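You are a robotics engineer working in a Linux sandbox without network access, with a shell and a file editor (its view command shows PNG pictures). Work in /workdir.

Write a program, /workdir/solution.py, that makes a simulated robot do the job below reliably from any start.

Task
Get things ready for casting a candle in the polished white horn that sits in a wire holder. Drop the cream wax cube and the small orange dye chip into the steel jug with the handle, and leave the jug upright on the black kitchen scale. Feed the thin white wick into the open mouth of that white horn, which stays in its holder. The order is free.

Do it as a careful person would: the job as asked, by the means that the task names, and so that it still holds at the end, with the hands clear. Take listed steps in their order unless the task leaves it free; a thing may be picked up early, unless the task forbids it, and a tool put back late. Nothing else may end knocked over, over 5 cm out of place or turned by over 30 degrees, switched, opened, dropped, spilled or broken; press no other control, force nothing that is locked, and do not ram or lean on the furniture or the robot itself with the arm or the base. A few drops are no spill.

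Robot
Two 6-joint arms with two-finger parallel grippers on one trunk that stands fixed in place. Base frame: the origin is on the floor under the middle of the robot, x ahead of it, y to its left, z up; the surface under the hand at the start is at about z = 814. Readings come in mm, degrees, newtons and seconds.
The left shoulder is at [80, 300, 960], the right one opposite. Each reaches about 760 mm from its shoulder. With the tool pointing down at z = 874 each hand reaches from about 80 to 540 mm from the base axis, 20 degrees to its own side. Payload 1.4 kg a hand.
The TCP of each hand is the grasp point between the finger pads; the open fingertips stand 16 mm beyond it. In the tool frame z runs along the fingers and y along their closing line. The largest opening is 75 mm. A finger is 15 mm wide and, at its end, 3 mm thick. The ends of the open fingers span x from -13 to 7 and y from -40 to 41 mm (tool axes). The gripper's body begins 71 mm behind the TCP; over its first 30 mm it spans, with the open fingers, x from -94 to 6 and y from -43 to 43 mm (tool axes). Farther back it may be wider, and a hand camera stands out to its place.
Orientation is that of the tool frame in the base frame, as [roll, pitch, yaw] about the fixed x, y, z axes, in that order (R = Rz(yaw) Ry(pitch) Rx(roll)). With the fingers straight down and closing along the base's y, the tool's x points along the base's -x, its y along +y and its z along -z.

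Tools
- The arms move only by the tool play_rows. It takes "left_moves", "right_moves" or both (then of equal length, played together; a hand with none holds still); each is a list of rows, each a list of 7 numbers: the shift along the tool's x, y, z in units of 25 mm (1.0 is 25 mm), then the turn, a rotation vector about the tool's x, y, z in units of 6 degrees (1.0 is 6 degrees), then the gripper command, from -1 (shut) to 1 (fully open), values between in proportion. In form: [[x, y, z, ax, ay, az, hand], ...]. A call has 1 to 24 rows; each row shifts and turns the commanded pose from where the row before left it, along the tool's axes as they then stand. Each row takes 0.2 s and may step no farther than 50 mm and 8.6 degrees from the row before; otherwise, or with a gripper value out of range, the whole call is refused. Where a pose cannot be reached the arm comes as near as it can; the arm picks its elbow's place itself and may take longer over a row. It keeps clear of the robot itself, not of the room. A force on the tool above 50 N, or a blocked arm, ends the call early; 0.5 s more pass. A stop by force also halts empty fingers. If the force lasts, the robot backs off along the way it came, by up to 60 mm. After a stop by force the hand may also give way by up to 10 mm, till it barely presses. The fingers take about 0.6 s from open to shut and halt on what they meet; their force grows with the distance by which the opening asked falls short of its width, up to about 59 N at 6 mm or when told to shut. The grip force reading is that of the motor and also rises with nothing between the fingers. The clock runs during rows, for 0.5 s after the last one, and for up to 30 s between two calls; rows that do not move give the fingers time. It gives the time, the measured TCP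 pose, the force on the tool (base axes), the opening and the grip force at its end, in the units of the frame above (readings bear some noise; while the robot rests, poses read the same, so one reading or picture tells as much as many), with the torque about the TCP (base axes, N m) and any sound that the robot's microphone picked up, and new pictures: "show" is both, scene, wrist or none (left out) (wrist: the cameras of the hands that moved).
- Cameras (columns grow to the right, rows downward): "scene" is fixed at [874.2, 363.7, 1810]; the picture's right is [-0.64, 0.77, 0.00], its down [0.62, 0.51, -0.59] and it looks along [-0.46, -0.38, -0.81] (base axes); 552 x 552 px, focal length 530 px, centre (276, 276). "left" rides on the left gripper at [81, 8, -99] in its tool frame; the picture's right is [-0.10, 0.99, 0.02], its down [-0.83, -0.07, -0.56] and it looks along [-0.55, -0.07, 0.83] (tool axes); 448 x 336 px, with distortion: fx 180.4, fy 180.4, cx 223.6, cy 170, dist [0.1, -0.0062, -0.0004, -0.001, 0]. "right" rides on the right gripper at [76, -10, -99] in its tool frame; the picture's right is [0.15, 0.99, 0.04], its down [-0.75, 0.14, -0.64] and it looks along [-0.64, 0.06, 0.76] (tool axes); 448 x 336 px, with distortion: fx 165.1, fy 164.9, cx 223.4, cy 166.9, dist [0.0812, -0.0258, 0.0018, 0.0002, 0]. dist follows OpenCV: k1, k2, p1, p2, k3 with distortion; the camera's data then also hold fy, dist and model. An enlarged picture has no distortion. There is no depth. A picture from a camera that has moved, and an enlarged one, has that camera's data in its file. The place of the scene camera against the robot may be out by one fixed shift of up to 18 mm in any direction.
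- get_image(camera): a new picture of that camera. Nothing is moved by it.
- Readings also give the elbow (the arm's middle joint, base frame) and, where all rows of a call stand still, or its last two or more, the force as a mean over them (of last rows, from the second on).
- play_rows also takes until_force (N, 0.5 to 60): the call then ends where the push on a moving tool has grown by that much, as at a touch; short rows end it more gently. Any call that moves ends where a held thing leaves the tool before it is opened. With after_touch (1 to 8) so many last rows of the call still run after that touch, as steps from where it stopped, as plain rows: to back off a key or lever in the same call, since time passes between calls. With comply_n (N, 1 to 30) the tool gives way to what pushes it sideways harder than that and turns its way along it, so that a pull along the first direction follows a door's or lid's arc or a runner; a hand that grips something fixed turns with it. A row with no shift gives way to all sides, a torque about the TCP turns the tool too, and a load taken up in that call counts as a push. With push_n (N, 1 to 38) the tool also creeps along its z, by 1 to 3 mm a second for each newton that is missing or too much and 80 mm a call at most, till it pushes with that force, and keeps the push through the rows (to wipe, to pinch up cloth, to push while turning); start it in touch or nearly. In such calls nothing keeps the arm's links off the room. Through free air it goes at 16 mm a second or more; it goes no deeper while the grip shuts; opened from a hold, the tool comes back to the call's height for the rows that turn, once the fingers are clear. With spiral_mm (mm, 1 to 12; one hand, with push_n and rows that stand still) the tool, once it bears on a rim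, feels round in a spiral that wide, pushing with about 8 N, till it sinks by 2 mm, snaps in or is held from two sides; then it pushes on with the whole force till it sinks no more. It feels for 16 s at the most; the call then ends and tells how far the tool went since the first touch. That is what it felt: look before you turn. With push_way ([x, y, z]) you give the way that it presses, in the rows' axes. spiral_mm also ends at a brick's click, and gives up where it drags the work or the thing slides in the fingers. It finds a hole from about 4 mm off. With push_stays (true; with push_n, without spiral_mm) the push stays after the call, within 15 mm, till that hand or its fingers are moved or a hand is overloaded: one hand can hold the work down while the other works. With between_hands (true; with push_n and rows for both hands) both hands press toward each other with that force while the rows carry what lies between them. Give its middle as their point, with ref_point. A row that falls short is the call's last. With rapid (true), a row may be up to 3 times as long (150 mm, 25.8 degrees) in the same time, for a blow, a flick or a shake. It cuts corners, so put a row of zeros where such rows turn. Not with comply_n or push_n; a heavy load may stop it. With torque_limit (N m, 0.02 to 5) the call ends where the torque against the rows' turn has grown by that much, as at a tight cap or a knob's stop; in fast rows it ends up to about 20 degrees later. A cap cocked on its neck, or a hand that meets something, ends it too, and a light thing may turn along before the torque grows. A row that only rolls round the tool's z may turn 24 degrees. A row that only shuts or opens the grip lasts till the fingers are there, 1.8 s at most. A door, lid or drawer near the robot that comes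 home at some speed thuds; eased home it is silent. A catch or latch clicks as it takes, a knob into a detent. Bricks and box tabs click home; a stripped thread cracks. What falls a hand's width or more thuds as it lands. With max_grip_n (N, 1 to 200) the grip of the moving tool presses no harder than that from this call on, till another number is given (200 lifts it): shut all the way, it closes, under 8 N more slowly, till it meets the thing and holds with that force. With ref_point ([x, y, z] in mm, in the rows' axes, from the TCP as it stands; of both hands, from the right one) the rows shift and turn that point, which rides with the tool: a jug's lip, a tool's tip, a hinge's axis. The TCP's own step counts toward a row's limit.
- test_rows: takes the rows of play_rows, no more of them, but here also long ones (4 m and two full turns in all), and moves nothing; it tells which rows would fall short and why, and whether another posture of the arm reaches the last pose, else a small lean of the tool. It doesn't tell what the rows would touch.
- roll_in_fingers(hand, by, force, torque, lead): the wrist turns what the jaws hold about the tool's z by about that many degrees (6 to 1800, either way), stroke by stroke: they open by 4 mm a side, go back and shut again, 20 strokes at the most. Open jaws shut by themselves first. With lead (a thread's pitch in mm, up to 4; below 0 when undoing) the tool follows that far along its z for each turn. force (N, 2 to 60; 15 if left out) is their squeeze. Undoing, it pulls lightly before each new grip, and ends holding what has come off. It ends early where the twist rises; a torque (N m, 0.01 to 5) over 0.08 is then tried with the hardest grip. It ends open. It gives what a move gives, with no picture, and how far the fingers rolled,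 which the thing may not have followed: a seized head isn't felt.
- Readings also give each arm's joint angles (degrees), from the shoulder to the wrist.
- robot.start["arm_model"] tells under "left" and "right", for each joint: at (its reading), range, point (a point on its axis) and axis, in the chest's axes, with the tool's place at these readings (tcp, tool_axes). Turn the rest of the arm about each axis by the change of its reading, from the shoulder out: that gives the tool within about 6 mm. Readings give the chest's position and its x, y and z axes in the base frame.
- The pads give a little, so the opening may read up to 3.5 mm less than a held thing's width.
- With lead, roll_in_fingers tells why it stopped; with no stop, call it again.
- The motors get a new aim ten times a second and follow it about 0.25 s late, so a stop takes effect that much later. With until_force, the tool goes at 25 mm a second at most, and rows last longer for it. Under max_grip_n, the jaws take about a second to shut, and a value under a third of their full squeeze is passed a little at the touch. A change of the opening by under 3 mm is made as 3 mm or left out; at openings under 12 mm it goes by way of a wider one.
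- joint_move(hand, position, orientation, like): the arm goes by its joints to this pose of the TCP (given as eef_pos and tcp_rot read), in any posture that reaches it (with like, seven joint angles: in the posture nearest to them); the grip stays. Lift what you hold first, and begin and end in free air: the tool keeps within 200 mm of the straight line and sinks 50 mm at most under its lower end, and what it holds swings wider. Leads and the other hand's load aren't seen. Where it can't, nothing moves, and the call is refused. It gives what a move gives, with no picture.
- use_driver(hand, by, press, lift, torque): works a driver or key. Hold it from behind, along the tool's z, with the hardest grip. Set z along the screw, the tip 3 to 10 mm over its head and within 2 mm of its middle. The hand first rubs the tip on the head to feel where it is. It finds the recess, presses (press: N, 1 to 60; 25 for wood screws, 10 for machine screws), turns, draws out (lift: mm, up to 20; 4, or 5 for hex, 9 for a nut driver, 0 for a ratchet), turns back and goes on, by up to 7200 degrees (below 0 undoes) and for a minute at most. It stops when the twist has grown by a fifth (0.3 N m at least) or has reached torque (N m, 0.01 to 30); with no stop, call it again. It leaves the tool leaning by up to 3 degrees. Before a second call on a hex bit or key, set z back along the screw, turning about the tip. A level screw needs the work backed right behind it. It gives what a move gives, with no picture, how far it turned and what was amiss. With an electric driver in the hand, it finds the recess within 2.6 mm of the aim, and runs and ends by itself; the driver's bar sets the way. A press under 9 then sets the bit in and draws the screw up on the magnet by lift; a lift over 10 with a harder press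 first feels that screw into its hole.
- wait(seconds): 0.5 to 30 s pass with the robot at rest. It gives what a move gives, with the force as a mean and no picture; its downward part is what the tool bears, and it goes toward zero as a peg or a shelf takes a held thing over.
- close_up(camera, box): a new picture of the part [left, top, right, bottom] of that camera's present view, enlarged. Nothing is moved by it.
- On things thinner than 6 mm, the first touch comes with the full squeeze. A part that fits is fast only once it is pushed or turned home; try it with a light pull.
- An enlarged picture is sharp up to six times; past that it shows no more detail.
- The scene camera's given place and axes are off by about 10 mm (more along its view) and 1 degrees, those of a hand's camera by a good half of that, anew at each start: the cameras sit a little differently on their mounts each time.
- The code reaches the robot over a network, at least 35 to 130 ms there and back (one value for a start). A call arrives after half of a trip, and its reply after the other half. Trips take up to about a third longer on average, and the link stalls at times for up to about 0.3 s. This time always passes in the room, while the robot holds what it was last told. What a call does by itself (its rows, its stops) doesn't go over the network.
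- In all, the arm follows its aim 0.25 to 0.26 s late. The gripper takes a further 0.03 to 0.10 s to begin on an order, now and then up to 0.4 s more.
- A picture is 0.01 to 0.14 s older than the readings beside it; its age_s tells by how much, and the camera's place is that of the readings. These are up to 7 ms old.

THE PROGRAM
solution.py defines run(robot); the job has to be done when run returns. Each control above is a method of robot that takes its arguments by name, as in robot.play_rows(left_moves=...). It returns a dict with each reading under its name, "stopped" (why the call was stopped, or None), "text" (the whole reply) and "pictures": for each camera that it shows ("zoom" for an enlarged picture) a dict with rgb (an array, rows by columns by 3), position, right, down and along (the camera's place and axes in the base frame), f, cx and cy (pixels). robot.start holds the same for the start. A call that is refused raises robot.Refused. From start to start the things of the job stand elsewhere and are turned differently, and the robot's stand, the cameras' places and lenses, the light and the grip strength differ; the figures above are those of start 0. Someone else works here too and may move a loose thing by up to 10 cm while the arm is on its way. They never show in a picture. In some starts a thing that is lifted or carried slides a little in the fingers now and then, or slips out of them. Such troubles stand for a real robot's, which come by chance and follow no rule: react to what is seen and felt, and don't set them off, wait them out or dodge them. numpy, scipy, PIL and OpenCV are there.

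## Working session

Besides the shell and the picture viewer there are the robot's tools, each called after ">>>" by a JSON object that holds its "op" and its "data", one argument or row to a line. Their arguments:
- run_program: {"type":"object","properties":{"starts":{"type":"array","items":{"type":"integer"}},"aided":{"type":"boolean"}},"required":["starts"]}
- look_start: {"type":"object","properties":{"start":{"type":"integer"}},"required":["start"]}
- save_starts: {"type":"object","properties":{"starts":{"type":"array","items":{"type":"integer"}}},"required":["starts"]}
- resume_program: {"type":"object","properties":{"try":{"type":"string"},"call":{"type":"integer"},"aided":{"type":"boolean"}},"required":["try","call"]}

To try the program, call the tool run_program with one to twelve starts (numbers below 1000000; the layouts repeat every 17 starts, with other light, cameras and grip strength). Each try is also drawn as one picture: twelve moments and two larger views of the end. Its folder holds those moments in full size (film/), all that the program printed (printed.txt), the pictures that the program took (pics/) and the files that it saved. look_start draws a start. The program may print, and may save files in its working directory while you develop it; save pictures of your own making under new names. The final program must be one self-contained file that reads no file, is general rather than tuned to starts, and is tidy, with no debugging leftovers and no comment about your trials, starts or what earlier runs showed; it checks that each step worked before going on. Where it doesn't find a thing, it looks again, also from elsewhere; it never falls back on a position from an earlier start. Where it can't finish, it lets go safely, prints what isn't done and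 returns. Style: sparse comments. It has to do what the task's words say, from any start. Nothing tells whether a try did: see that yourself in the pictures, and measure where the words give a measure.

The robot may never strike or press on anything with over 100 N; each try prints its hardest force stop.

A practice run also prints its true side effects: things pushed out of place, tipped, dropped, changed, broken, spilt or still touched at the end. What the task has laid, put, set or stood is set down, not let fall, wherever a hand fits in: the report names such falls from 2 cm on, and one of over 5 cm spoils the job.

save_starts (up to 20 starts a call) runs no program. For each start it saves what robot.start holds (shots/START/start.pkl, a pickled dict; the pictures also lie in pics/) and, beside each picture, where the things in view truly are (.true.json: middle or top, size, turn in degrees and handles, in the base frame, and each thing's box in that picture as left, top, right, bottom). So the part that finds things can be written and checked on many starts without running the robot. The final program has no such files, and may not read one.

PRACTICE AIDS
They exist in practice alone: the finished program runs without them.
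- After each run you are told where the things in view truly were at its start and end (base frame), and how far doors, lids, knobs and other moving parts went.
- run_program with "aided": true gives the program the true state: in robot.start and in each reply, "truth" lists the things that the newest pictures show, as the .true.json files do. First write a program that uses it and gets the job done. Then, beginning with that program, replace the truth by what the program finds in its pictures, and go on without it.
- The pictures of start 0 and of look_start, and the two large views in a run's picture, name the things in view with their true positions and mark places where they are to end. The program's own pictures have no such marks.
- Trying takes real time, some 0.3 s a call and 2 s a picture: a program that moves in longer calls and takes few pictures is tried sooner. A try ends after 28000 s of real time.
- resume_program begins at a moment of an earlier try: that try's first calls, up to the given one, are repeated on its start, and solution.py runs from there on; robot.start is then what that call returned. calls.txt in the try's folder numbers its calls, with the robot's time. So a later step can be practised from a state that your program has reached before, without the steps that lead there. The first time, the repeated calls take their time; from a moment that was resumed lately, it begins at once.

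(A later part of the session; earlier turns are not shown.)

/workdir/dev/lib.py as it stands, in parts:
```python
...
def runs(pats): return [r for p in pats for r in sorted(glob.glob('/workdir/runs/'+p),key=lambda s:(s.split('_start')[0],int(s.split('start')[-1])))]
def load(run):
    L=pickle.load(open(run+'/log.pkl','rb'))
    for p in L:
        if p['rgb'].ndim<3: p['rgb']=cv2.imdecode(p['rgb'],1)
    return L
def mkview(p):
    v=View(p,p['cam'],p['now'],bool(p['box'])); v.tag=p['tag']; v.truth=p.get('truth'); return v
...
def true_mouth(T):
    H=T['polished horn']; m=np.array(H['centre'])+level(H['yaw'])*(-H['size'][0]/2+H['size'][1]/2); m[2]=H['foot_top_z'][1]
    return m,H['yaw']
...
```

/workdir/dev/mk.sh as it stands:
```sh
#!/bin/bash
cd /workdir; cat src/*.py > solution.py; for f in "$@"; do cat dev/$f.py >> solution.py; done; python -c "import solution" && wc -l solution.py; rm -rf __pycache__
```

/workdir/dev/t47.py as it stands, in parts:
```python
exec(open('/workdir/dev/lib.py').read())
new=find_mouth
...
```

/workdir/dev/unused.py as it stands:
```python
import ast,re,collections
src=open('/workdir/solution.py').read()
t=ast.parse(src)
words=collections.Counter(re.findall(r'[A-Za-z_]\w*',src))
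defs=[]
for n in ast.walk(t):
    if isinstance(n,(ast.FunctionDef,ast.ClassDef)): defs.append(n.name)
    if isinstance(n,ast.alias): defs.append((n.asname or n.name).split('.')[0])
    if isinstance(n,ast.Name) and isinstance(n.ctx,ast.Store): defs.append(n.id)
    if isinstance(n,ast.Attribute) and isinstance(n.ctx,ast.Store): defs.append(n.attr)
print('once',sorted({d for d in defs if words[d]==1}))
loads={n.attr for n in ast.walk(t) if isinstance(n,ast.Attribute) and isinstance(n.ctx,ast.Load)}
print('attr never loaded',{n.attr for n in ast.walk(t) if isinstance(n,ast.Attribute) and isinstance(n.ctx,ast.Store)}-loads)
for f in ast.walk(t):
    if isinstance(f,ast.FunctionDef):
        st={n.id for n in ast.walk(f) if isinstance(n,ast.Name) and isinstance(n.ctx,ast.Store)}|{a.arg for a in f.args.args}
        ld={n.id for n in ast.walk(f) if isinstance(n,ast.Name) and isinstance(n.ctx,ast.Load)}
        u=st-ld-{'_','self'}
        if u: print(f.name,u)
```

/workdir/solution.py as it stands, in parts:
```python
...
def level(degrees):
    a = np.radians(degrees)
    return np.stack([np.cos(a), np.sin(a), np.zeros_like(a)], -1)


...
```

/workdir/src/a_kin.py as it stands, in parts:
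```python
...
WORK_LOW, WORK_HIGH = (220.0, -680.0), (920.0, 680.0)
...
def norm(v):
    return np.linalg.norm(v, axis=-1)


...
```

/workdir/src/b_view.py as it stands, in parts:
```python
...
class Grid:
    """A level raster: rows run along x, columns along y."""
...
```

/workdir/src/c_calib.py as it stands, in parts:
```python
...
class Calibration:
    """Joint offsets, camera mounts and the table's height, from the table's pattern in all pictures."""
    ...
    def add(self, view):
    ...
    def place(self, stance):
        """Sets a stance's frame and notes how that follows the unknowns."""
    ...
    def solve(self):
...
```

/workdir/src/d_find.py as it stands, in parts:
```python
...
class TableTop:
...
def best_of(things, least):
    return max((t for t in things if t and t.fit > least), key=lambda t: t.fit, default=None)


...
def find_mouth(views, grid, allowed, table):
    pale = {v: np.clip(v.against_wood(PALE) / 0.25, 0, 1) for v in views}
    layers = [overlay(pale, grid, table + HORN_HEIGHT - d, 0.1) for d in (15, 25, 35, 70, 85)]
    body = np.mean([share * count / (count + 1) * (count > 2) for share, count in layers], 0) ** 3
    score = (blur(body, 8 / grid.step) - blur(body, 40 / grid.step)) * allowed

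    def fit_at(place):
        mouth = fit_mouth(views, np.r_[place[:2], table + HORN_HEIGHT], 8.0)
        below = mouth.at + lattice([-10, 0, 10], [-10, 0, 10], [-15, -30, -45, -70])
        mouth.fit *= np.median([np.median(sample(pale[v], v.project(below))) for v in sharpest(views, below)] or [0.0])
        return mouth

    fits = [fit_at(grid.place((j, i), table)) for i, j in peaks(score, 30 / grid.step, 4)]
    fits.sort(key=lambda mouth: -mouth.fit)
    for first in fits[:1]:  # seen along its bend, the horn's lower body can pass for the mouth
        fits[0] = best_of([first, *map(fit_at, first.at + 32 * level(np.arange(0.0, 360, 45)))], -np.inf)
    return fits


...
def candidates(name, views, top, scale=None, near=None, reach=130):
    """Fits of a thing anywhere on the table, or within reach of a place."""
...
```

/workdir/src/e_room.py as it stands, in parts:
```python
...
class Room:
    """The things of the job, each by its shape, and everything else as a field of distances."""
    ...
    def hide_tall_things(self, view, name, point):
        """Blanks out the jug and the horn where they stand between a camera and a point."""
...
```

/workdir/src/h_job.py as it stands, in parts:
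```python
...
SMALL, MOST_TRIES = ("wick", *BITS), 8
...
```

View /workdir/dev/v.png

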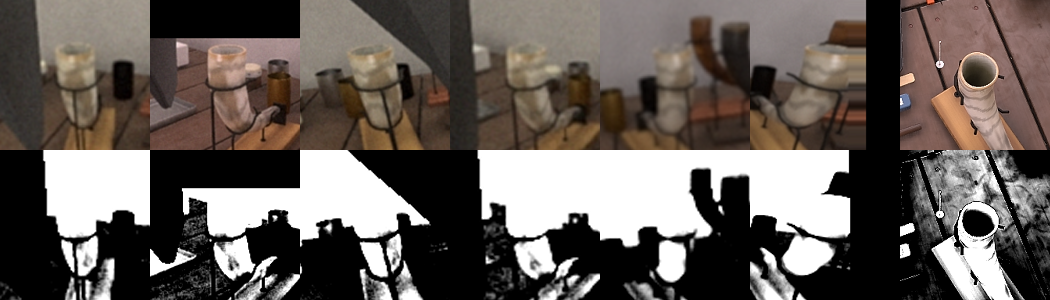

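```bash
cd /workdir && python - <<'E'
import sys; sys.path.insert(0,'/workdir/dev'); from ed import *
ed('src/d_find.py','peaks(score, 30 / grid.step, 4)]\n    fits.sort','peaks(score, 30 / grid.step, 12)]\n    fits.sort')
E
cat > dev/t48.py <<'E'
exec(open('/workdir/dev/lib.py').read())
_peaks=peaks; seen=[]
def peaks(score,apart,most): r=_peaks(score,apart,most); seen.append((r,score,most)); return r
for run in runs(sys.argv[1:]):
    if not os.path.exists(run+'/log.pkl'): continue
    L=load(run)
    st=dict(L[0]['now'],pictures={p['cam']:p for p in L[:3]}); cal=Calibration(st)
    V=[mkview(p) for p in L[3:31]]
    for v in V: cal.add(v)
    cal.solve(); room=Room(); room.top=top=TableTop(V,cal.table)
    line=run[14:].replace('start','').ljust(10)
    for name in ("jug","horn","scale",*SMALL):
        for v in V: room.hide_tall_things(v,name,None)
        seen.clear(); F=sorted(candidates(name,V,top),key=lambda t:-t.fit); room.things[name]=b=F[0]
        grid=Grid(WORK_LOW,WORK_HIGH,4.0 if name=='scale' else 2.0); P,_,most=seen[0]
        d=[norm(grid.place((j,i),0)[:2]-b.at[:2]) for i,j in P]; rank=next((k+1 for k,x in enumerate(d) if x<(60 if name=='scale' else 30)),0)
        line+=' | %.2f %.2f %d/%d'%(b.fit,max([t.fit for t in F if norm(t.at-b.at)>12] or [0]),rank,most)
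        if name=='horn' and V[-1].truth: line+=' e%.0f'%norm((b.at-true_mouth(V[-1].truth)[0])[:2])
    print(line.replace('0.','.'),flush=True)
E
python dev/t48.py '048_*' '045_*' '026_*' '018_*' > /tmp/a.txt 2>&1 &
python dev/t48.py '021_*' '029_*' '014_*' > /tmp/b.txt 2>&1; wait; echo "jug horn scale wick cube chip: best, runner-up, seed rank"; cat /tmp/a.txt /tmp/b.txt
```

```text
jug horn scale wick cube chip: best, runner-up, seed rank
048_170009 | .61 .00 1/3 | .50 .23 6/12 e2 | .70 .13 1/2 | .94 .19 1/5 | .81 .27 1/7 | .67 .00 1/7
048_340026 | .65 .00 1/3 | .43 .09 2/12 e9 | .70 .14 1/2 | .93 .31 1/5 | .87 .24 1/7 | .64 .00 1/7
048_340043 | .60 .00 1/3 | .46 .21 2/12 e3 | .67 .10 1/2 | .90 .22 1/5 | .77 .24 1/7 | .72 .00 1/7
048_340060 | .61 .17 1/3 | .43 .13 1/12 e1 | .69 .15 1/2 | .91 .21 1/5 | .80 .30 1/7 | .70 .00 1/7
048_340077 | .66 .00 1/3 | .49 .22 1/12 e6 | .72 .13 1/2 | .89 .16 1/5 | .81 .26 1/7 | .62 .00 1/7
048_340094 | .63 .00 1/3 | .41 .23 1/12 e2 | .66 .13 1/2 | .93 .34 1/5 | .82 .27 1/7 | .70 .00 1/7
048_340111 | .62 .00 1/3 | .49 .23 1/12 e4 | .70 .13 1/2 | .84 .27 1/5 | .81 .19 1/7 | .66 .00 1/7
048_340128 | .63 .11 1/3 | .48 .09 1/12 e5 | .69 .13 1/2 | .92 .24 1/5 | .82 .17 1/7 | .68 .00 1/7
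045_6801   | .76 .13 1/3 | .33 .21 1/12 e4 | .71 .04 1/2 | .84 .20 1/5 | .81 .27 1/7 | .78 .00 1/7
045_6803   | .68 .21 1/3 | .34 .15 1/12 e2 | .70 .06 1/2 | .95 .12 1/5 | .77 .24 1/7 | .71 .00 1/7
026_9114   | .63 .23 1/3 | .42 .13 1/12 e4 | .58 .04 1/2 | .85 .46 1/5 | .77 .27 1/7 | .69 .00 1/7
026_96996  | .70 .17 1/3 | .47 .12 1/12 e5 | .64 .00 1/2 | .92 .32 1/5 | .77 .28 1/7 | .70 .00 1/7
026_441012 | .73 .00 1/3 | .42 .13 5/12 e6 | .65 .12 1/2 | .83 .12 1/5 | .71 .28 1/7 | .72 .00 1/7
018_6      | .70 .19 1/3 | .36 .11 1/12 e2 | .71 .07 1/2 | .96 .28 1/5 | .81 .29 1/7 | .67 .00 1/7
018_20     | .68 .00 1/3 | .34 .09 3/12 e1 | .69 .06 1/2 | .83 .13 1/5 | .73 .23 1/7 | .69 .00 1/7
018_34     | .76 .00 1/3 | .33 .18 1/12 e2 | .62 .14 1/2 | .86 .28 1/5 | .77 .28 1/7 | .74 .00 1/7
018_35     | .75 .23 1/3 | .33 .14 1/12 e4 | .71 .05 1/2 | .93 .21 1/5 | .84 .17 1/7 | .77 .00 1/7
018_47     | .66 .00 1/3 | .38 .14 1/12 e3 | .68 .06 1/2 | .83 .23 1/5 | .76 .24 1/7 | .64 .00 1/7
018_51     | .75 .00 1/3 | .33 .20 1/12 e2 | .67 .15 1/2 | .83 .20 1/5 | .73 .34 1/7 | .67 .00 1/7
018_55     | .76 .00 1/3 | .41 .11 1/12 e6 | .70 .08 1/2 | .78 .15 1/5 | .76 .23 1/7 | .76 .00 1/7
021_75     | .66 .00 1/3 | .34 .17 1/12 | .66 .07 1/2 | .75 .26 1/5 | .81 .36 1/7 | .65 .00 1/7
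021_77     | .67 .00 1/3 | .46 .09 1/12 | .69 .11 1/2 | .92 .26 1/5 | .79 .14 1/7 | .66 .00 1/7
021_78     | .64 .00 1/3 | .38 .12 1/12 | .73 .09 1/2 | .81 .09 1/5 | .78 .30 1/7 | .74 .00 1/7
021_80     | .72 .00 1/3 | .35 .11 1/12 | .70 .06 1/2 | .97 .16 1/5 | .82 .29 1/7 | .73 .00 1/7
021_81     | .74 .00 1/3 | .31 .14 1/12 | .71 .06 1/2 | .85 .17 1/5 | .78 .30 1/7 | .67 .00 1/7
021_83     | .70 .15 1/3 | .39 .12 2/12 | .66 .14 1/2 | .85 .15 1/5 | .70 .26 1/7 | .62 .05 1/7
021_84     | .64 .18 1/3 | .45 .16 1/12 | .67 .04 1/2 | .88 .40 1/5 | .74 .26 1/7 | .62 .06 1/7
021_88     | .73 .00 1/3 | .38 .14 1/12 | .66 .07 1/2 | .93 .13 1/5 | .83 .33 1/7 | .68 .00 1/7
029_1000   | .73 .00 1/3 | .43 .16 1/12 | .68 .05 1/2 | .94 .22 1/5 | .80 .25 1/7 | .73 .00 1/7
029_1001   | .74 .00 1/3 | .42 .13 1/12 | .62 .14 1/2 | .92 .12 1/5 | .80 .34 1/7 | .75 .00 1/7
029_1002   | .71 .22 1/3 | .45 .15 1/12 | .74 .13 1/2 | .92 .47 1/5 | .80 .30 1/7 | .59 .08 1/7
029_9114   | .65 .22 1/3 | .43 .16 1/12 | .58 .04 1/2 | .85 .46 1/5 | .77 .26 1/7 | .69 .00 1/7
029_96996  | .73 .22 1/3 | .47 .12 1/12 | .64 .00 1/2 | .91 .32 1/5 | .76 .28 1/7 | .69 .00 1/7
029_441012 | .72 .00 1/3 | .42 .12 6/12 | .65 .12 1/2 | .82 .14 1/5 | .71 .27 1/7 | .72 .00 1/7
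014_51     | .75 .00 1/3 | .32 .19 1/12 e3 | .66 .17 1/2 | .82 .23 1/5 | .74 .33 1/7 | .67 .00 1/7
014_55     | .77 .00 1/3 | .41 .09 1/12 e6 | .69 .08 1/2 | .76 .10 1/5 | .76 .23 1/7 | .76 .00 1/7
014_57     | .71 .13 1/3 | .38 .20 2/12 e3 | .68 .08 1/2 | .90 .13 1/5 | .77 .29 1/7 | .73 .00 1/7
014_60     | .70 .00 1/3 | .45 .11 1/12 e3 | .72 .14 1/2 | .90 .22 1/5 | .80 .15 1/7 | .73 .00 1/7
014_63     | .69 .00 1/3 | .38 .13 1/12 e4 | .65 .07 1/2 | .91 .19 1/5 | .77 .27 1/7 | .74 .00 1/7
014_67     | .68 .24 1/3 | .42 .18 1/12 e6 | .70 .04 1/2 | .88 .48 1/5 | .74 .18 1/7 | .69 .00 1/7
```

```bash
cd /workdir && python - <<'E'
import sys; sys.path.insert(0,'/workdir/dev'); from ed import *
ed('src/d_find.py','''    for first in fits[:1]:  # seen along its bend, the horn's lower body can pass for the mouth
        fits[0] = best_of([first, *map(fit_at, first.at + 32 * level(np.arange(0.0, 360, 45)))], -np.inf)
''','''    if fits:  # seen along its bend, the horn's lower body can pass for the mouth
        around = fits[0].at + 32 * level(np.arange(0.0, 360, 45))
        fits[0] = max(fits[0], *map(fit_at, around), key=lambda mouth: mouth.fit)
''')
E
bash dev/mk.sh && cp solution.py /tmp/solution_049.py; awk 'length>120' solution.py | wc -l; python dev/unused.py; python dev/t48.py '048_start170009' '026_start441012'; grep -n "open(\|pickle\|truth\|imwrite\|print(" solution.py
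```

```text
1991 solution.py
0
once ['__call__']
attr never loaded set()
048_170009 | .61 .00 1/3 | .50 .23 6/12 e2 | .70 .13 1/2 | .94 .19 1/5 | .81 .27 1/7 | .67 .00 1/7
026_441012 | .73 .00 1/3 | .42 .13 5/12 e6 | .65 .12 1/2 | .83 .12 1/5 | .71 .28 1/7 | .72 .00 1/7
1979:                print(f"Looking again: {trouble}")
1989:        print(f"Stopped: {trouble}")
1991:    print(f"Not done, or not confirmed: {left}." if left else "Done.")
```

>>> {"op": "run_program", "data": {
  "starts": [680000,680001,680002,680003,680004,680005,680006,680007,680008]
}}

```text
start 680000: the program ran to its end; ended at 200 s after 153 calls; force stops 0; side effects: none; picture: runs/049_start680000/film.png
truly, at the start (base frame, mm): wax cube middle [528.0, -94.0, 827.0], turned 95.0 degrees; big wax jug middle [381.0, 222.0, 877.0], turned 32.0 degrees; dye chip middle [354.0, 27.0, 819.0], turned -167.0 degrees; kitchen scale pan top [498.0, -264.0, 832.0], turned -66.0 degrees; tabbed wick middle [586.0, -122.0, 866.0], turned -102.0 degrees; polished horn middle [755.0, -25.0, 953.0], turned -14.0 degrees; kitchen scale tare button middle [429.0, -352.0, 833.0], slid to -0.0 (shut 0.0, open 2.0); kitchen scale middle [482.0, -271.0, 823.0], turned -66.0 degrees; dye tray middle [527.0, 173.0, 818.0], turned -126.0 degrees; stirring stick middle [565.0, 486.0, 817.0], turned -68.0 degrees; slotted wick bar middle [623.0, -326.0, 817.0], turned -87.0 degrees; slotted wick bar middle [613.0, -207.0, 817.0], turned -82.0 degrees; lighter button middle [661.0, -301.0, 837.0], slid to -0.0 (shut 0.0, open 6.0); lighter safety slide middle [663.0, -274.0, 836.0], slid to -0.0 (shut 0.0, open 6.0); wax tray middle [723.0, 156.0, 823.0], turned -91.0 degrees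; long lighter middle [661.0, -316.0, 824.0], turned -93.0 degrees
truly, at the end (base frame, mm): wax cube middle [500.0, -255.0, 849.0], turned 71.0 degrees; big wax jug middle [518.0, -267.0, 895.0], turned -5.0 degrees; dye chip middle [498.0, -267.0, 866.0], turned 179.0 degrees; kitchen scale pan top [498.0, -264.0, 832.0], turned -66.0 degrees; tabbed wick middle [665.0, -2.0, 999.0], turned -94.0 degrees; polished horn middle [755.0, -25.0, 953.0], turned -14.0 degrees; kitchen scale tare button middle [429.0, -352.0, 833.0], slid to -0.0 (shut 0.0, open 2.0); kitchen scale middle [482.0, -271.0, 823.0], turned -66.0 degrees; dye tray middle [527.0, 173.0, 818.0], turned -126.0 degrees; cow horn middle [401.0, -665.0, 832.0], turned -99.0 degrees; stirring stick middle [565.0, 486.0, 817.0], turned -68.0 degrees; slotted wick bar middle [623.0, -326.0, 817.0], turned -87.0 degrees; lighter button middle [661.0, -301.0, 837.0], slid to -0.0 (shut 0.0, open 6.0); slotted wick bar middle [613.0, -207.0, 817.0], turned -82.0 degrees; lighter safety slide middle [663.0, -274.0, 836.0], slid to -0.0 (shut 0.0, open 6.0); long lighter middle [661.0, -316.0, 824.0], turned -93.0 degrees
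truly, parts that move: kitchen scale tare button slides from 0 (shut) to 2 (open) mm: -0 at the start, -0 to -0 on the way, -0 at the end; lighter button slides from 0 (shut) to 6 (open) mm: -0 at the start, -0 to -0 on the way, -0 at the end; lighter safety slide slides from 0 (shut) to 6 (open) mm: -0 at the start, -0 to -0 on the way, -0 at the end
Done.

start 680001: the program ran to its end; ended at 254 s after 204 calls; force stops 0; side effects: none; picture: runs/049_start680001/film.png
truly, at the start (base frame, mm): wax cube middle [475.0, -39.0, 847.0], turned -13.0 degrees; big wax jug middle [395.0, 144.0, 898.0], turned 136.0 degrees; dye chip middle [514.0, 41.0, 839.0], turned -120.0 degrees; kitchen scale pan top [402.0, -294.0, 852.0], turned -105.0 degrees; tabbed wick middle [541.0, -162.0, 887.0], turned -101.0 degrees; polished horn middle [746.0, -120.0, 975.0], turned -16.0 degrees; kitchen scale middle [385.0, -289.0, 843.0], turned -105.0 degrees; kitchen scale tare button middle [291.0, -320.0, 853.0], slid to -0.0 (shut 0.0, open 2.0); slotted wick bar middle [554.0, -252.0, 837.0], turned 87.0 degrees; slotted wick bar middle [535.0, -404.0, 837.0], turned -67.0 degrees; funnel middle [485.0, 339.0, 895.0], turned -89.0 degrees; lighter button middle [594.0, -294.0, 858.0], slid to -0.0 (shut 0.0, open 6.0); lighter safety slide middle [597.0, -267.0, 856.0], slid to -0.0 (shut 0.0, open 6.0); long lighter middle [592.0, -309.0, 844.0], turned -96.0 degrees; candle snuffer middle [643.0, -352.0, 852.0], turned -96.0 degrees; dye tray middle [565.0, 205.0, 838.0], turned -85.0 degrees
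truly, at the end (base frame, mm): wax cube middle [401.0, -297.0, 869.0], turned -14.0 degrees; big wax jug middle [414.0, -273.0, 916.0], turned 58.0 degrees; dye chip middle [397.0, -291.0, 887.0], turned -177.0 degrees; kitchen scale pan top [402.0, -294.0, 852.0], turned -105.0 degrees; polished horn middle [746.0, -120.0, 975.0], turned -16.0 degrees; kitchen scale tare button middle [291.0, -320.0, 853.0], slid to -0.0 (shut 0.0, open 2.0); funnel middle [485.0, 339.0, 895.0], turned -89.0 degrees; kitchen scale middle [385.0, -289.0, 843.0], turned -105.0 degrees; oil bottle cap middle [439.0, -577.0, 974.0], turned 146.0 degrees; linseed oil bottle middle [439.0, -577.0, 906.0], turned 146.0 degrees; slotted wick bar middle [535.0, -404.0, 837.0], turned -67.0 degrees; slotted wick bar middle [554.0, -252.0, 837.0], turned 87.0 degrees; lighter button middle [594.0, -294.0, 858.0], slid to -0.0 (shut 0.0, open 6.0); lighter safety slide middle [597.0, -267.0, 856.0], slid to -0.0 (shut 0.0, open 6.0); dye tray middle [565.0, 205.0, 838.0], turned -85.0 degrees; long lighter middle [592.0, -309.0, 844.0], turned -96.0 degrees
truly, parts that move: kitchen scale tare button slides from 0 (shut) to 2 (open) mm: -0 at the start, -0 to -0 on the way, -0 at the end; lighter button slides from 0 (shut) to 6 (open) mm: -0 at the start, -0 to -0 on the way, -0 at the end; lighter safety slide slides from 0 (shut) to 6 (open) mm: -0 at the start, -0 to -0 on the way, -0 at the end
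Done.

start 680002: the program ran to its end; ended at 200 s after 159 calls; force stops 0; side effects: none; picture: runs/049_start680002/film.png
truly, at the start (base frame, mm): wax cube middle [480.0, 32.0, 806.0], turned 11.0 degrees; big wax jug middle [406.0, 165.0, 855.0], turned -52.0 degrees; dye chip middle [380.0, 43.0, 798.0], turned -122.0 degrees; kitchen scale pan top [435.0, -207.0, 810.0], turned -108.0 degrees; tabbed wick middle [541.0, -120.0, 844.0], turned -104.0 degrees; polished horn middle [710.0, -55.0, 929.0], turned -18.0 degrees; kitchen scale tare button middle [327.0, -226.0, 811.0], slid to -0.0 (shut 0.0, open 2.0); kitchen scale middle [419.0, -202.0, 802.0], turned -108.0 degrees; linseed oil bottle middle [416.0, -438.0, 863.0], turned -5.0 degrees; oil bottle cap middle [416.0, -438.0, 927.0], turned -5.0 degrees; funnel middle [446.0, 420.0, 852.0], turned -159.0 degrees; slotted wick bar middle [535.0, -369.0, 796.0], turned -78.0 degrees; slotted wick bar middle [554.0, -193.0, 796.0], turned -94.0 degrees; dye tray middle [566.0, 218.0, 797.0], turned -144.0 degrees; lighter button middle [601.0, -236.0, 816.0], slid to -0.0 (shut 0.0, open 6.0); lighter safety slide middle [604.0, -210.0, 815.0], slid to -0.0 (shut 0.0, open 6.0)
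truly, at the end (base frame, mm): wax cube middle [433.0, -205.0, 827.0], turned -76.0 degrees; big wax jug middle [427.0, -224.0, 872.0], turned -109.0 degrees; dye chip middle [441.0, -202.0, 844.0], turned -164.0 degrees; kitchen scale pan top [435.0, -207.0, 810.0], turned -108.0 degrees; tabbed wick middle [625.0, -23.0, 973.0], turned -92.0 degrees; polished horn middle [710.0, -55.0, 929.0], turned -18.0 degrees; oil bottle cap middle [416.0, -438.0, 927.0], turned -5.0 degrees; linseed oil bottle middle [416.0, -438.0, 863.0], turned -5.0 degrees; funnel middle [446.0, 420.0, 852.0], turned -159.0 degrees; kitchen scale tare button middle [327.0, -226.0, 811.0], slid to -0.0 (shut 0.0, open 2.0); kitchen scale middle [419.0, -202.0, 802.0], turned -108.0 degrees; cow horn middle [263.0, -590.0, 811.0], turned -110.0 degrees; slotted wick bar middle [535.0, -369.0, 796.0], turned -78.0 degrees; lighter button middle [601.0, -236.0, 816.0], slid to -0.0 (shut 0.0, open 6.0); slotted wick bar middle [554.0, -193.0, 796.0], turned -94.0 degrees; dye tray middle [566.0, 218.0, 797.0], turned -144.0 degrees
truly, parts that move: kitchen scale tare button slides from 0 (shut) to 2 (open) mm: -0 at the start, -0 to -0 on the way, -0 at the end; lighter button slides from 0 (shut) to 6 (open) mm: -0 at the start, -0 to -0 on the way, -0 at the end; lighter safety slide slides from 0 (shut) to 6 (open) mm: -0 at the start, -0 to -0 on the way, -0 at the end
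Done.

start 680003: the program ran to its end; ended at 245 s after 183 calls; force stops 0; side effects: none; picture: runs/049_start680003/film.png
truly, at the start (base frame, mm): wax cube middle [456.0, 29.0, 822.0], turned 132.0 degrees; big wax jug middle [485.0, 202.0, 872.0], turned 120.0 degrees; dye chip middle [417.0, -78.0, 814.0], turned -69.0 degrees; kitchen scale pan top [441.0, -218.0, 826.0], turned -113.0 degrees; tabbed wick middle [583.0, -91.0, 860.0], turned -112.0 degrees; polished horn middle [780.0, -58.0, 946.0], turned -20.0 degrees; kitchen scale middle [425.0, -211.0, 818.0], turned -113.0 degrees; kitchen scale tare button middle [330.0, -227.0, 827.0], slid to -0.0 (shut 0.0, open 2.0); slotted wick bar middle [562.0, -315.0, 812.0], turned -116.0 degrees; funnel middle [484.0, -492.0, 869.0], turned 111.0 degrees; lighter button middle [626.0, -271.0, 832.0], slid to -0.0 (shut 0.0, open 6.0); slotted wick bar middle [591.0, -189.0, 812.0], turned -94.0 degrees; dye tray middle [611.0, 232.0, 813.0], turned -62.0 degrees; lighter safety slide middle [629.0, -245.0, 831.0], slid to -0.0 (shut 0.0, open 6.0); long lighter middle [624.0, -286.0, 819.0], turned -96.0 degrees; cow horn middle [297.0, -593.0, 827.0], turned -110.0 degrees
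truly, at the end (base frame, mm): wax cube middle [441.0, -218.0, 843.0], turned 29.0 degrees; big wax jug middle [444.0, -194.0, 889.0], turned 75.0 degrees; dye chip middle [450.0, -227.0, 860.0], turned -53.0 degrees; kitchen scale pan top [441.0, -218.0, 826.0], turned -113.0 degrees; tabbed wick middle [694.0, -26.0, 992.0], turned -108.0 degrees; polished horn middle [780.0, -58.0, 946.0], turned -20.0 degrees; kitchen scale tare button middle [330.0, -227.0, 827.0], slid to -0.0 (shut 0.0, open 2.0); funnel middle [484.0, -492.0, 869.0], turned 111.0 degrees; kitchen scale middle [425.0, -211.0, 818.0], turned -113.0 degrees; cow horn middle [297.0, -593.0, 827.0], turned -110.0 degrees; slotted wick bar middle [562.0, -315.0, 812.0], turned -116.0 degrees; lighter button middle [626.0, -271.0, 832.0], slid to -0.0 (shut 0.0, open 6.0); dye tray middle [611.0, 232.0, 813.0], turned -62.0 degrees; lighter safety slide middle [629.0, -245.0, 831.0], slid to -0.0 (shut 0.0, open 6.0); slotted wick bar middle [591.0, -189.0, 812.0], turned -94.0 degrees; long lighter middle [624.0, -286.0, 819.0], turned -96.0 degrees
truly, parts that move: kitchen scale tare button slides from 0 (shut) to 2 (open) mm: -0 at the start, -0 to -0 on the way, -0 at the end; lighter button slides from 0 (shut) to 6 (open) mm: -0 at the start, -0 to -0 on the way, -0 at the end; lighter safety slide slides from 0 (shut) to 6 (open) mm: -0 at the start, -0 to -0 on the way, -0 at the end
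Done.

start 680004: the program ran to its end; ended at 208 s after 167 calls; force stops 0; side effects: none; picture: runs/049_start680004/film.png
truly, at the start (base frame, mm): wax cube middle [316.0, 60.0, 804.0], turned -157.0 degrees; big wax jug middle [411.0, 139.0, 853.0], turned 112.0 degrees; dye chip middle [387.0, -34.0, 796.0], turned -10.0 degrees; kitchen scale pan top [452.0, -161.0, 808.0], turned -65.0 degrees; tabbed wick middle [573.0, -42.0, 841.0], turned -98.0 degrees; polished horn middle [727.0, 61.0, 926.0], turned 12.0 degrees; kitchen scale tare button middle [386.0, -248.0, 809.0], slid to -0.0 (shut 0.0, open 2.0); kitchen scale middle [437.0, -168.0, 800.0], turned -65.0 degrees; dye tray middle [530.0, 208.0, 795.0], turned -108.0 degrees; slotted wick bar middle [594.0, -259.0, 794.0], turned -71.0 degrees; funnel middle [551.0, -451.0, 849.0], turned -80.0 degrees; cow horn middle [395.0, -560.0, 809.0], turned -98.0 degrees; lighter button middle [635.0, -174.0, 814.0], slid to -0.0 (shut 0.0, open 6.0); slotted wick bar middle [589.0, -111.0, 794.0], turned -81.0 degrees; lighter safety slide middle [632.0, -148.0, 812.0], slid to -0.0 (shut 0.0, open 6.0); long lighter middle [637.0, -188.0, 801.0], turned -84.0 degrees
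truly, at the end (base frame, mm): wax cube middle [472.0, -163.0, 825.0], turned 154.0 degrees; big wax jug middle [470.0, -140.0, 869.0], turned 48.0 degrees; dye chip middle [453.0, -156.0, 820.0], turned -114.0 degrees; kitchen scale pan top [452.0, -161.0, 808.0], turned -65.0 degrees; tabbed wick middle [638.0, 45.0, 970.0], turned -117.0 degrees; polished horn middle [727.0, 61.0, 926.0], turned 12.0 degrees; kitchen scale tare button middle [386.0, -248.0, 809.0], slid to -0.0 (shut 0.0, open 2.0); cow horn middle [395.0, -560.0, 809.0], turned -98.0 degrees; funnel middle [551.0, -451.0, 849.0], turned -80.0 degrees; kitchen scale middle [437.0, -168.0, 800.0], turned -65.0 degrees; dye tray middle [530.0, 208.0, 795.0], turned -108.0 degrees; slotted wick bar middle [594.0, -259.0, 794.0], turned -71.0 degrees; stirring stick middle [467.0, 599.0, 794.0], turned -55.0 degrees; lighter button middle [635.0, -174.0, 814.0], slid to -0.0 (shut 0.0, open 6.0); lighter safety slide middle [632.0, -148.0, 812.0], slid to -0.0 (shut 0.0, open 6.0); slotted wick bar middle [589.0, -111.0, 794.0], turned -81.0 degrees
truly, parts that move: kitchen scale tare button slides from 0 (shut) to 2 (open) mm: -0 at the start, -0 to -0 on the way, -0 at the end; lighter button slides from 0 (shut) to 6 (open) mm: -0 at the start, -0 to -0 on the way, -0 at the end; lighter safety slide slides from 0 (shut) to 6 (open) mm: -0 at the start, -0 to -0 on the way, -0 at the end
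Done.

start 680005: the program ran to its end; ended at 209 s after 158 calls; force stops 0; side effects: none; picture: runs/049_start680005/film.png
truly, at the start (base frame, mm): wax cube middle [407.0, 34.0, 790.0], turned -170.0 degrees; big wax jug middle [357.0, 267.0, 839.0], turned -151.0 degrees; dye chip middle [443.0, 209.0, 782.0], turned -175.0 degrees; kitchen scale pan top [483.0, -78.0, 794.0], turned -84.0 degrees; tabbed wick middle [584.0, 18.0, 827.0], turned -82.0 degrees; polished horn middle [742.0, 103.0, 911.0], turned 22.0 degrees; dye tray middle [523.0, 279.0, 781.0], turned -25.0 degrees; cow horn middle [423.0, -505.0, 795.0], turned -97.0 degrees; kitchen scale tare button middle [393.0, -138.0, 795.0], slid to -0.0 (shut 0.0, open 2.0); wax tray middle [693.0, 331.0, 786.0], turned -83.0 degrees; slotted wick bar middle [583.0, -225.0, 780.0], turned -114.0 degrees; funnel middle [401.0, 501.0, 835.0], turned -108.0 degrees; kitchen scale middle [467.0, -80.0, 786.0], turned -84.0 degrees; stirring stick middle [521.0, 595.0, 780.0], turned -86.0 degrees; oak horn stand middle [738.0, 101.0, 868.0], turned 22.0 degrees; lighter button middle [658.0, -117.0, 800.0], slid to -0.0 (shut 0.0, open 6.0)
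truly, at the end (base frame, mm): wax cube middle [490.0, -89.0, 811.0], turned -146.0 degrees; big wax jug middle [464.0, -69.0, 855.0], turned 158.0 degrees; dye chip middle [470.0, -43.0, 803.0], turned 110.0 degrees; kitchen scale pan top [483.0, -78.0, 794.0], turned -84.0 degrees; tabbed wick middle [657.0, 72.0, 956.0], turned -81.0 degrees; polished horn middle [742.0, 103.0, 911.0], turned 22.0 degrees; funnel middle [401.0, 501.0, 835.0], turned -108.0 degrees; cow horn middle [423.0, -505.0, 795.0], turned -97.0 degrees; dye tray middle [523.0, 279.0, 781.0], turned -25.0 degrees; kitchen scale tare button middle [393.0, -138.0, 795.0], slid to -0.0 (shut 0.0, open 2.0); slotted wick bar middle [583.0, -225.0, 780.0], turned -114.0 degrees; kitchen scale middle [467.0, -80.0, 786.0], turned -84.0 degrees; stirring stick middle [521.0, 595.0, 780.0], turned -86.0 degrees
truly, parts that move: kitchen scale tare button slides from 0 (shut) to 2 (open) mm: -0 at the start, -0 to -0 on the way, -0 at the end; lighter button slides from 0 (shut) to 6 (open) mm: -0 at the start, -0 to -0 on the way, -0 at the end; lighter safety slide slides from 0 (shut) to 6 (open) mm: -0 at the start, -0 to -0 on the way, -0 at the end
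Done.

start 680006: the program ran to its end; ended at 192 s after 156 calls; force stops 0; side effects: none; picture: runs/049_start680006/film.png
truly, at the start (base frame, mm): wax cube middle [327.0, 52.0, 832.0], turned -39.0 degrees; big wax jug middle [389.0, 206.0, 883.0], turned -8.0 degrees; dye chip middle [548.0, 71.0, 824.0], turned 115.0 degrees; kitchen scale pan top [438.0, -173.0, 837.0], turned -99.0 degrees; tabbed wick middle [586.0, -28.0, 871.0], turned -104.0 degrees; polished horn middle [734.0, 56.0, 959.0], turned -9.0 degrees; dye tray middle [534.0, 254.0, 823.0], turned -63.0 degrees; kitchen scale tare button middle [331.0, -209.0, 838.0], slid to -0.0 (shut 0.0, open 2.0); kitchen scale middle [421.0, -170.0, 828.0], turned -99.0 degrees; linseed oil bottle middle [420.0, 419.0, 890.0], turned -101.0 degrees; oil bottle cap middle [420.0, 419.0, 957.0], turned -101.0 degrees; slotted wick bar middle [559.0, -274.0, 822.0], turned -140.0 degrees; funnel middle [529.0, -420.0, 879.0], turned -104.0 degrees; wax tray middle [691.0, 329.0, 828.0], turned -65.0 degrees; cow horn middle [362.0, -574.0, 837.0], turned -101.0 degrees; lighter button middle [633.0, -186.0, 842.0], slid to -0.0 (shut 0.0, open 6.0)
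truly, at the end (base frame, mm): wax cube middle [456.0, -191.0, 854.0], turned -43.0 degrees; big wax jug middle [459.0, -185.0, 900.0], turned -36.0 degrees; dye chip middle [427.0, -150.0, 846.0], turned 43.0 degrees; kitchen scale pan top [438.0, -173.0, 837.0], turned -99.0 degrees; tabbed wick middle [641.0, 73.0, 1005.0], turned -106.0 degrees; polished horn middle [734.0, 56.0, 959.0], turned -9.0 degrees; oil bottle cap middle [420.0, 419.0, 957.0], turned -101.0 degrees; linseed oil bottle middle [420.0, 419.0, 890.0], turned -101.0 degrees; kitchen scale tare button middle [331.0, -209.0, 838.0], slid to -0.0 (shut 0.0, open 2.0); funnel middle [529.0, -420.0, 879.0], turned -104.0 degrees; cow horn middle [362.0, -574.0, 837.0], turned -101.0 degrees; kitchen scale middle [421.0, -170.0, 828.0], turned -99.0 degrees; dye tray middle [534.0, 254.0, 823.0], turned -63.0 degrees; slotted wick bar middle [559.0, -274.0, 822.0], turned -140.0 degrees; stirring stick middle [516.0, 577.0, 822.0], turned -87.0 degrees; lighter button middle [633.0, -186.0, 842.0], slid to -0.0 (shut 0.0, open 6.0)
truly, parts that move: kitchen scale tare button slides from 0 (shut) to 2 (open) mm: -0 at the start, -0 to -0 on the way, -0 at the end; lighter button slides from 0 (shut) to 6 (open) mm: -0 at the start, -0 to -0 on the way, -0 at the end; lighter safety slide slides from 0 (shut) to 6 (open) mm: -0 at the start, -0 to -0 on the way, -0 at the end
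Done.

start 680007: the program ran to its end; ended at 235 s after 178 calls; force stops 0; side effects: none; picture: runs/049_start680007/film.png
truly, at the start (base frame, mm): wax cube middle [420.0, -21.0, 812.0], turned -68.0 degrees; big wax jug middle [483.0, 286.0, 863.0], turned 151.0 degrees; dye chip middle [544.0, 92.0, 804.0], turned 135.0 degrees; kitchen scale pan top [537.0, -118.0, 817.0], turned -79.0 degrees; tabbed wick middle [651.0, -20.0, 851.0], turned -104.0 degrees; polished horn middle [817.0, 11.0, 938.0], turned 6.0 degrees; kitchen scale tare button middle [451.0, -189.0, 818.0], slid to -0.0 (shut 0.0, open 2.0); funnel middle [510.0, -387.0, 859.0], turned -176.0 degrees; cow horn middle [381.0, -537.0, 817.0], turned -108.0 degrees; kitchen scale middle [521.0, -122.0, 808.0], turned -79.0 degrees; linseed oil bottle middle [583.0, 442.0, 870.0], turned -175.0 degrees; oil bottle cap middle [583.0, 442.0, 936.0], turned -175.0 degrees; dye tray middle [649.0, 274.0, 804.0], turned -95.0 degrees; slotted wick bar middle [650.0, -252.0, 802.0], turned -102.0 degrees; slotted wick bar middle [663.0, -121.0, 802.0], turned -92.0 degrees; lighter button middle [706.0, -180.0, 823.0], slid to -0.0 (shut 0.0, open 6.0)
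truly, at the end (base frame, mm): wax cube middle [535.0, -125.0, 834.0], turned -88.0 degrees; big wax jug middle [543.0, -98.0, 880.0], turned 66.0 degrees; dye chip middle [545.0, -125.0, 851.0], turned 79.0 degrees; kitchen scale pan top [537.0, -118.0, 817.0], turned -79.0 degrees; tabbed wick middle [724.0, 0.0, 983.0], turned -118.0 degrees; polished horn middle [817.0, 11.0, 938.0], turned 6.0 degrees; oil bottle cap middle [583.0, 442.0, 936.0], turned -175.0 degrees; cow horn middle [381.0, -537.0, 817.0], turned -108.0 degrees; funnel middle [510.0, -387.0, 859.0], turned -176.0 degrees; linseed oil bottle middle [583.0, 442.0, 870.0], turned -175.0 degrees; kitchen scale tare button middle [451.0, -189.0, 818.0], slid to -0.0 (shut 0.0, open 2.0); kitchen scale middle [521.0, -122.0, 808.0], turned -79.0 degrees; dye tray middle [649.0, 274.0, 804.0], turned -95.0 degrees; slotted wick bar middle [650.0, -252.0, 802.0], turned -102.0 degrees
truly, parts that move: kitchen scale tare button slides from 0 (shut) to 2 (open) mm: -0 at the start, -0 to -0 on the way, -0 at the end; lighter button slides from 0 (shut) to 6 (open) mm: -0 at the start, -0 to -0 on the way, -0 at the end; lighter safety slide slides from 0 (shut) to 6 (open) mm: -0 at the start, -0 to -0 on the way, -0 at the end
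Done.

start 680008: the program ran to its end; ended at 267 s after 223 calls; force stops 0; side effects: none; picture: runs/049_start680008/film.png
truly, at the start (base frame, mm): wax cube middle [370.0, -62.0, 831.0], turned -24.0 degrees; big wax jug middle [474.0, 279.0, 881.0], turned -68.0 degrees; dye chip middle [483.0, -28.0, 823.0], turned -12.0 degrees; kitchen scale pan top [449.0, -205.0, 836.0], turned -97.0 degrees; tabbed wick middle [570.0, -59.0, 870.0], turned -92.0 degrees; polished horn middle [773.0, 29.0, 957.0], turned -4.0 degrees; kitchen scale tare button middle [344.0, -245.0, 837.0], slid to -0.0 (shut 0.0, open 2.0); kitchen scale middle [432.0, -203.0, 827.0], turned -97.0 degrees; slotted wick bar middle [584.0, -323.0, 821.0], turned -133.0 degrees; slotted wick bar middle [581.0, -147.0, 821.0], turned 102.0 degrees; cow horn middle [367.0, -595.0, 836.0], turned -102.0 degrees; dye tray middle [564.0, 232.0, 822.0], turned -93.0 degrees; lighter button middle [674.0, -193.0, 842.0], slid to -0.0 (shut 0.0, open 6.0); lighter safety slide middle [677.0, -166.0, 840.0], slid to -0.0 (shut 0.0, open 6.0); long lighter middle [672.0, -207.0, 828.0], turned -97.0 degrees; linseed oil bottle middle [568.0, 113.0, 889.0], turned -59.0 degrees
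truly, at the end (base frame, mm): big wax jug middle [463.0, -222.0, 899.0], turned -40.0 degrees; kitchen scale pan top [449.0, -205.0, 836.0], turned -97.0 degrees; tabbed wick middle [679.0, 36.0, 1002.0], turned -91.0 degrees; polished horn middle [773.0, 29.0, 957.0], turned -4.0 degrees; kitchen scale tare button middle [344.0, -245.0, 837.0], slid to -0.0 (shut 0.0, open 2.0); kitchen scale middle [432.0, -203.0, 827.0], turned -97.0 degrees; cow horn middle [367.0, -595.0, 836.0], turned -102.0 degrees; oil bottle cap middle [568.0, 113.0, 955.0], turned -59.0 degrees; dye tray middle [564.0, 232.0, 822.0], turned -93.0 degrees; slotted wick bar middle [584.0, -323.0, 821.0], turned -133.0 degrees; linseed oil bottle middle [568.0, 113.0, 889.0], turned -59.0 degrees; stirring stick middle [573.0, 565.0, 821.0], turned -53.0 degrees; slotted wick bar middle [581.0, -147.0, 821.0], turned 102.0 degrees; lighter button middle [674.0, -193.0, 842.0], slid to -0.0 (shut 0.0, open 6.0)
truly, parts that move: kitchen scale tare button slides from 0 (shut) to 2 (open) mm: -0 at the start, -0 to -0 on the way, -0 at the end; lighter button slides from 0 (shut) to 6 (open) mm: -0 at the start, -0 to -0 on the way, -0 at the end; lighter safety slide slides from 0 (shut) to 6 (open) mm: -0 at the start, -0 to -0 on the way, -0 at the end
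Looking again: stopped in row 13 (left hand): the held thing left the tool; the commanded pose is now the measured one
Done.
```

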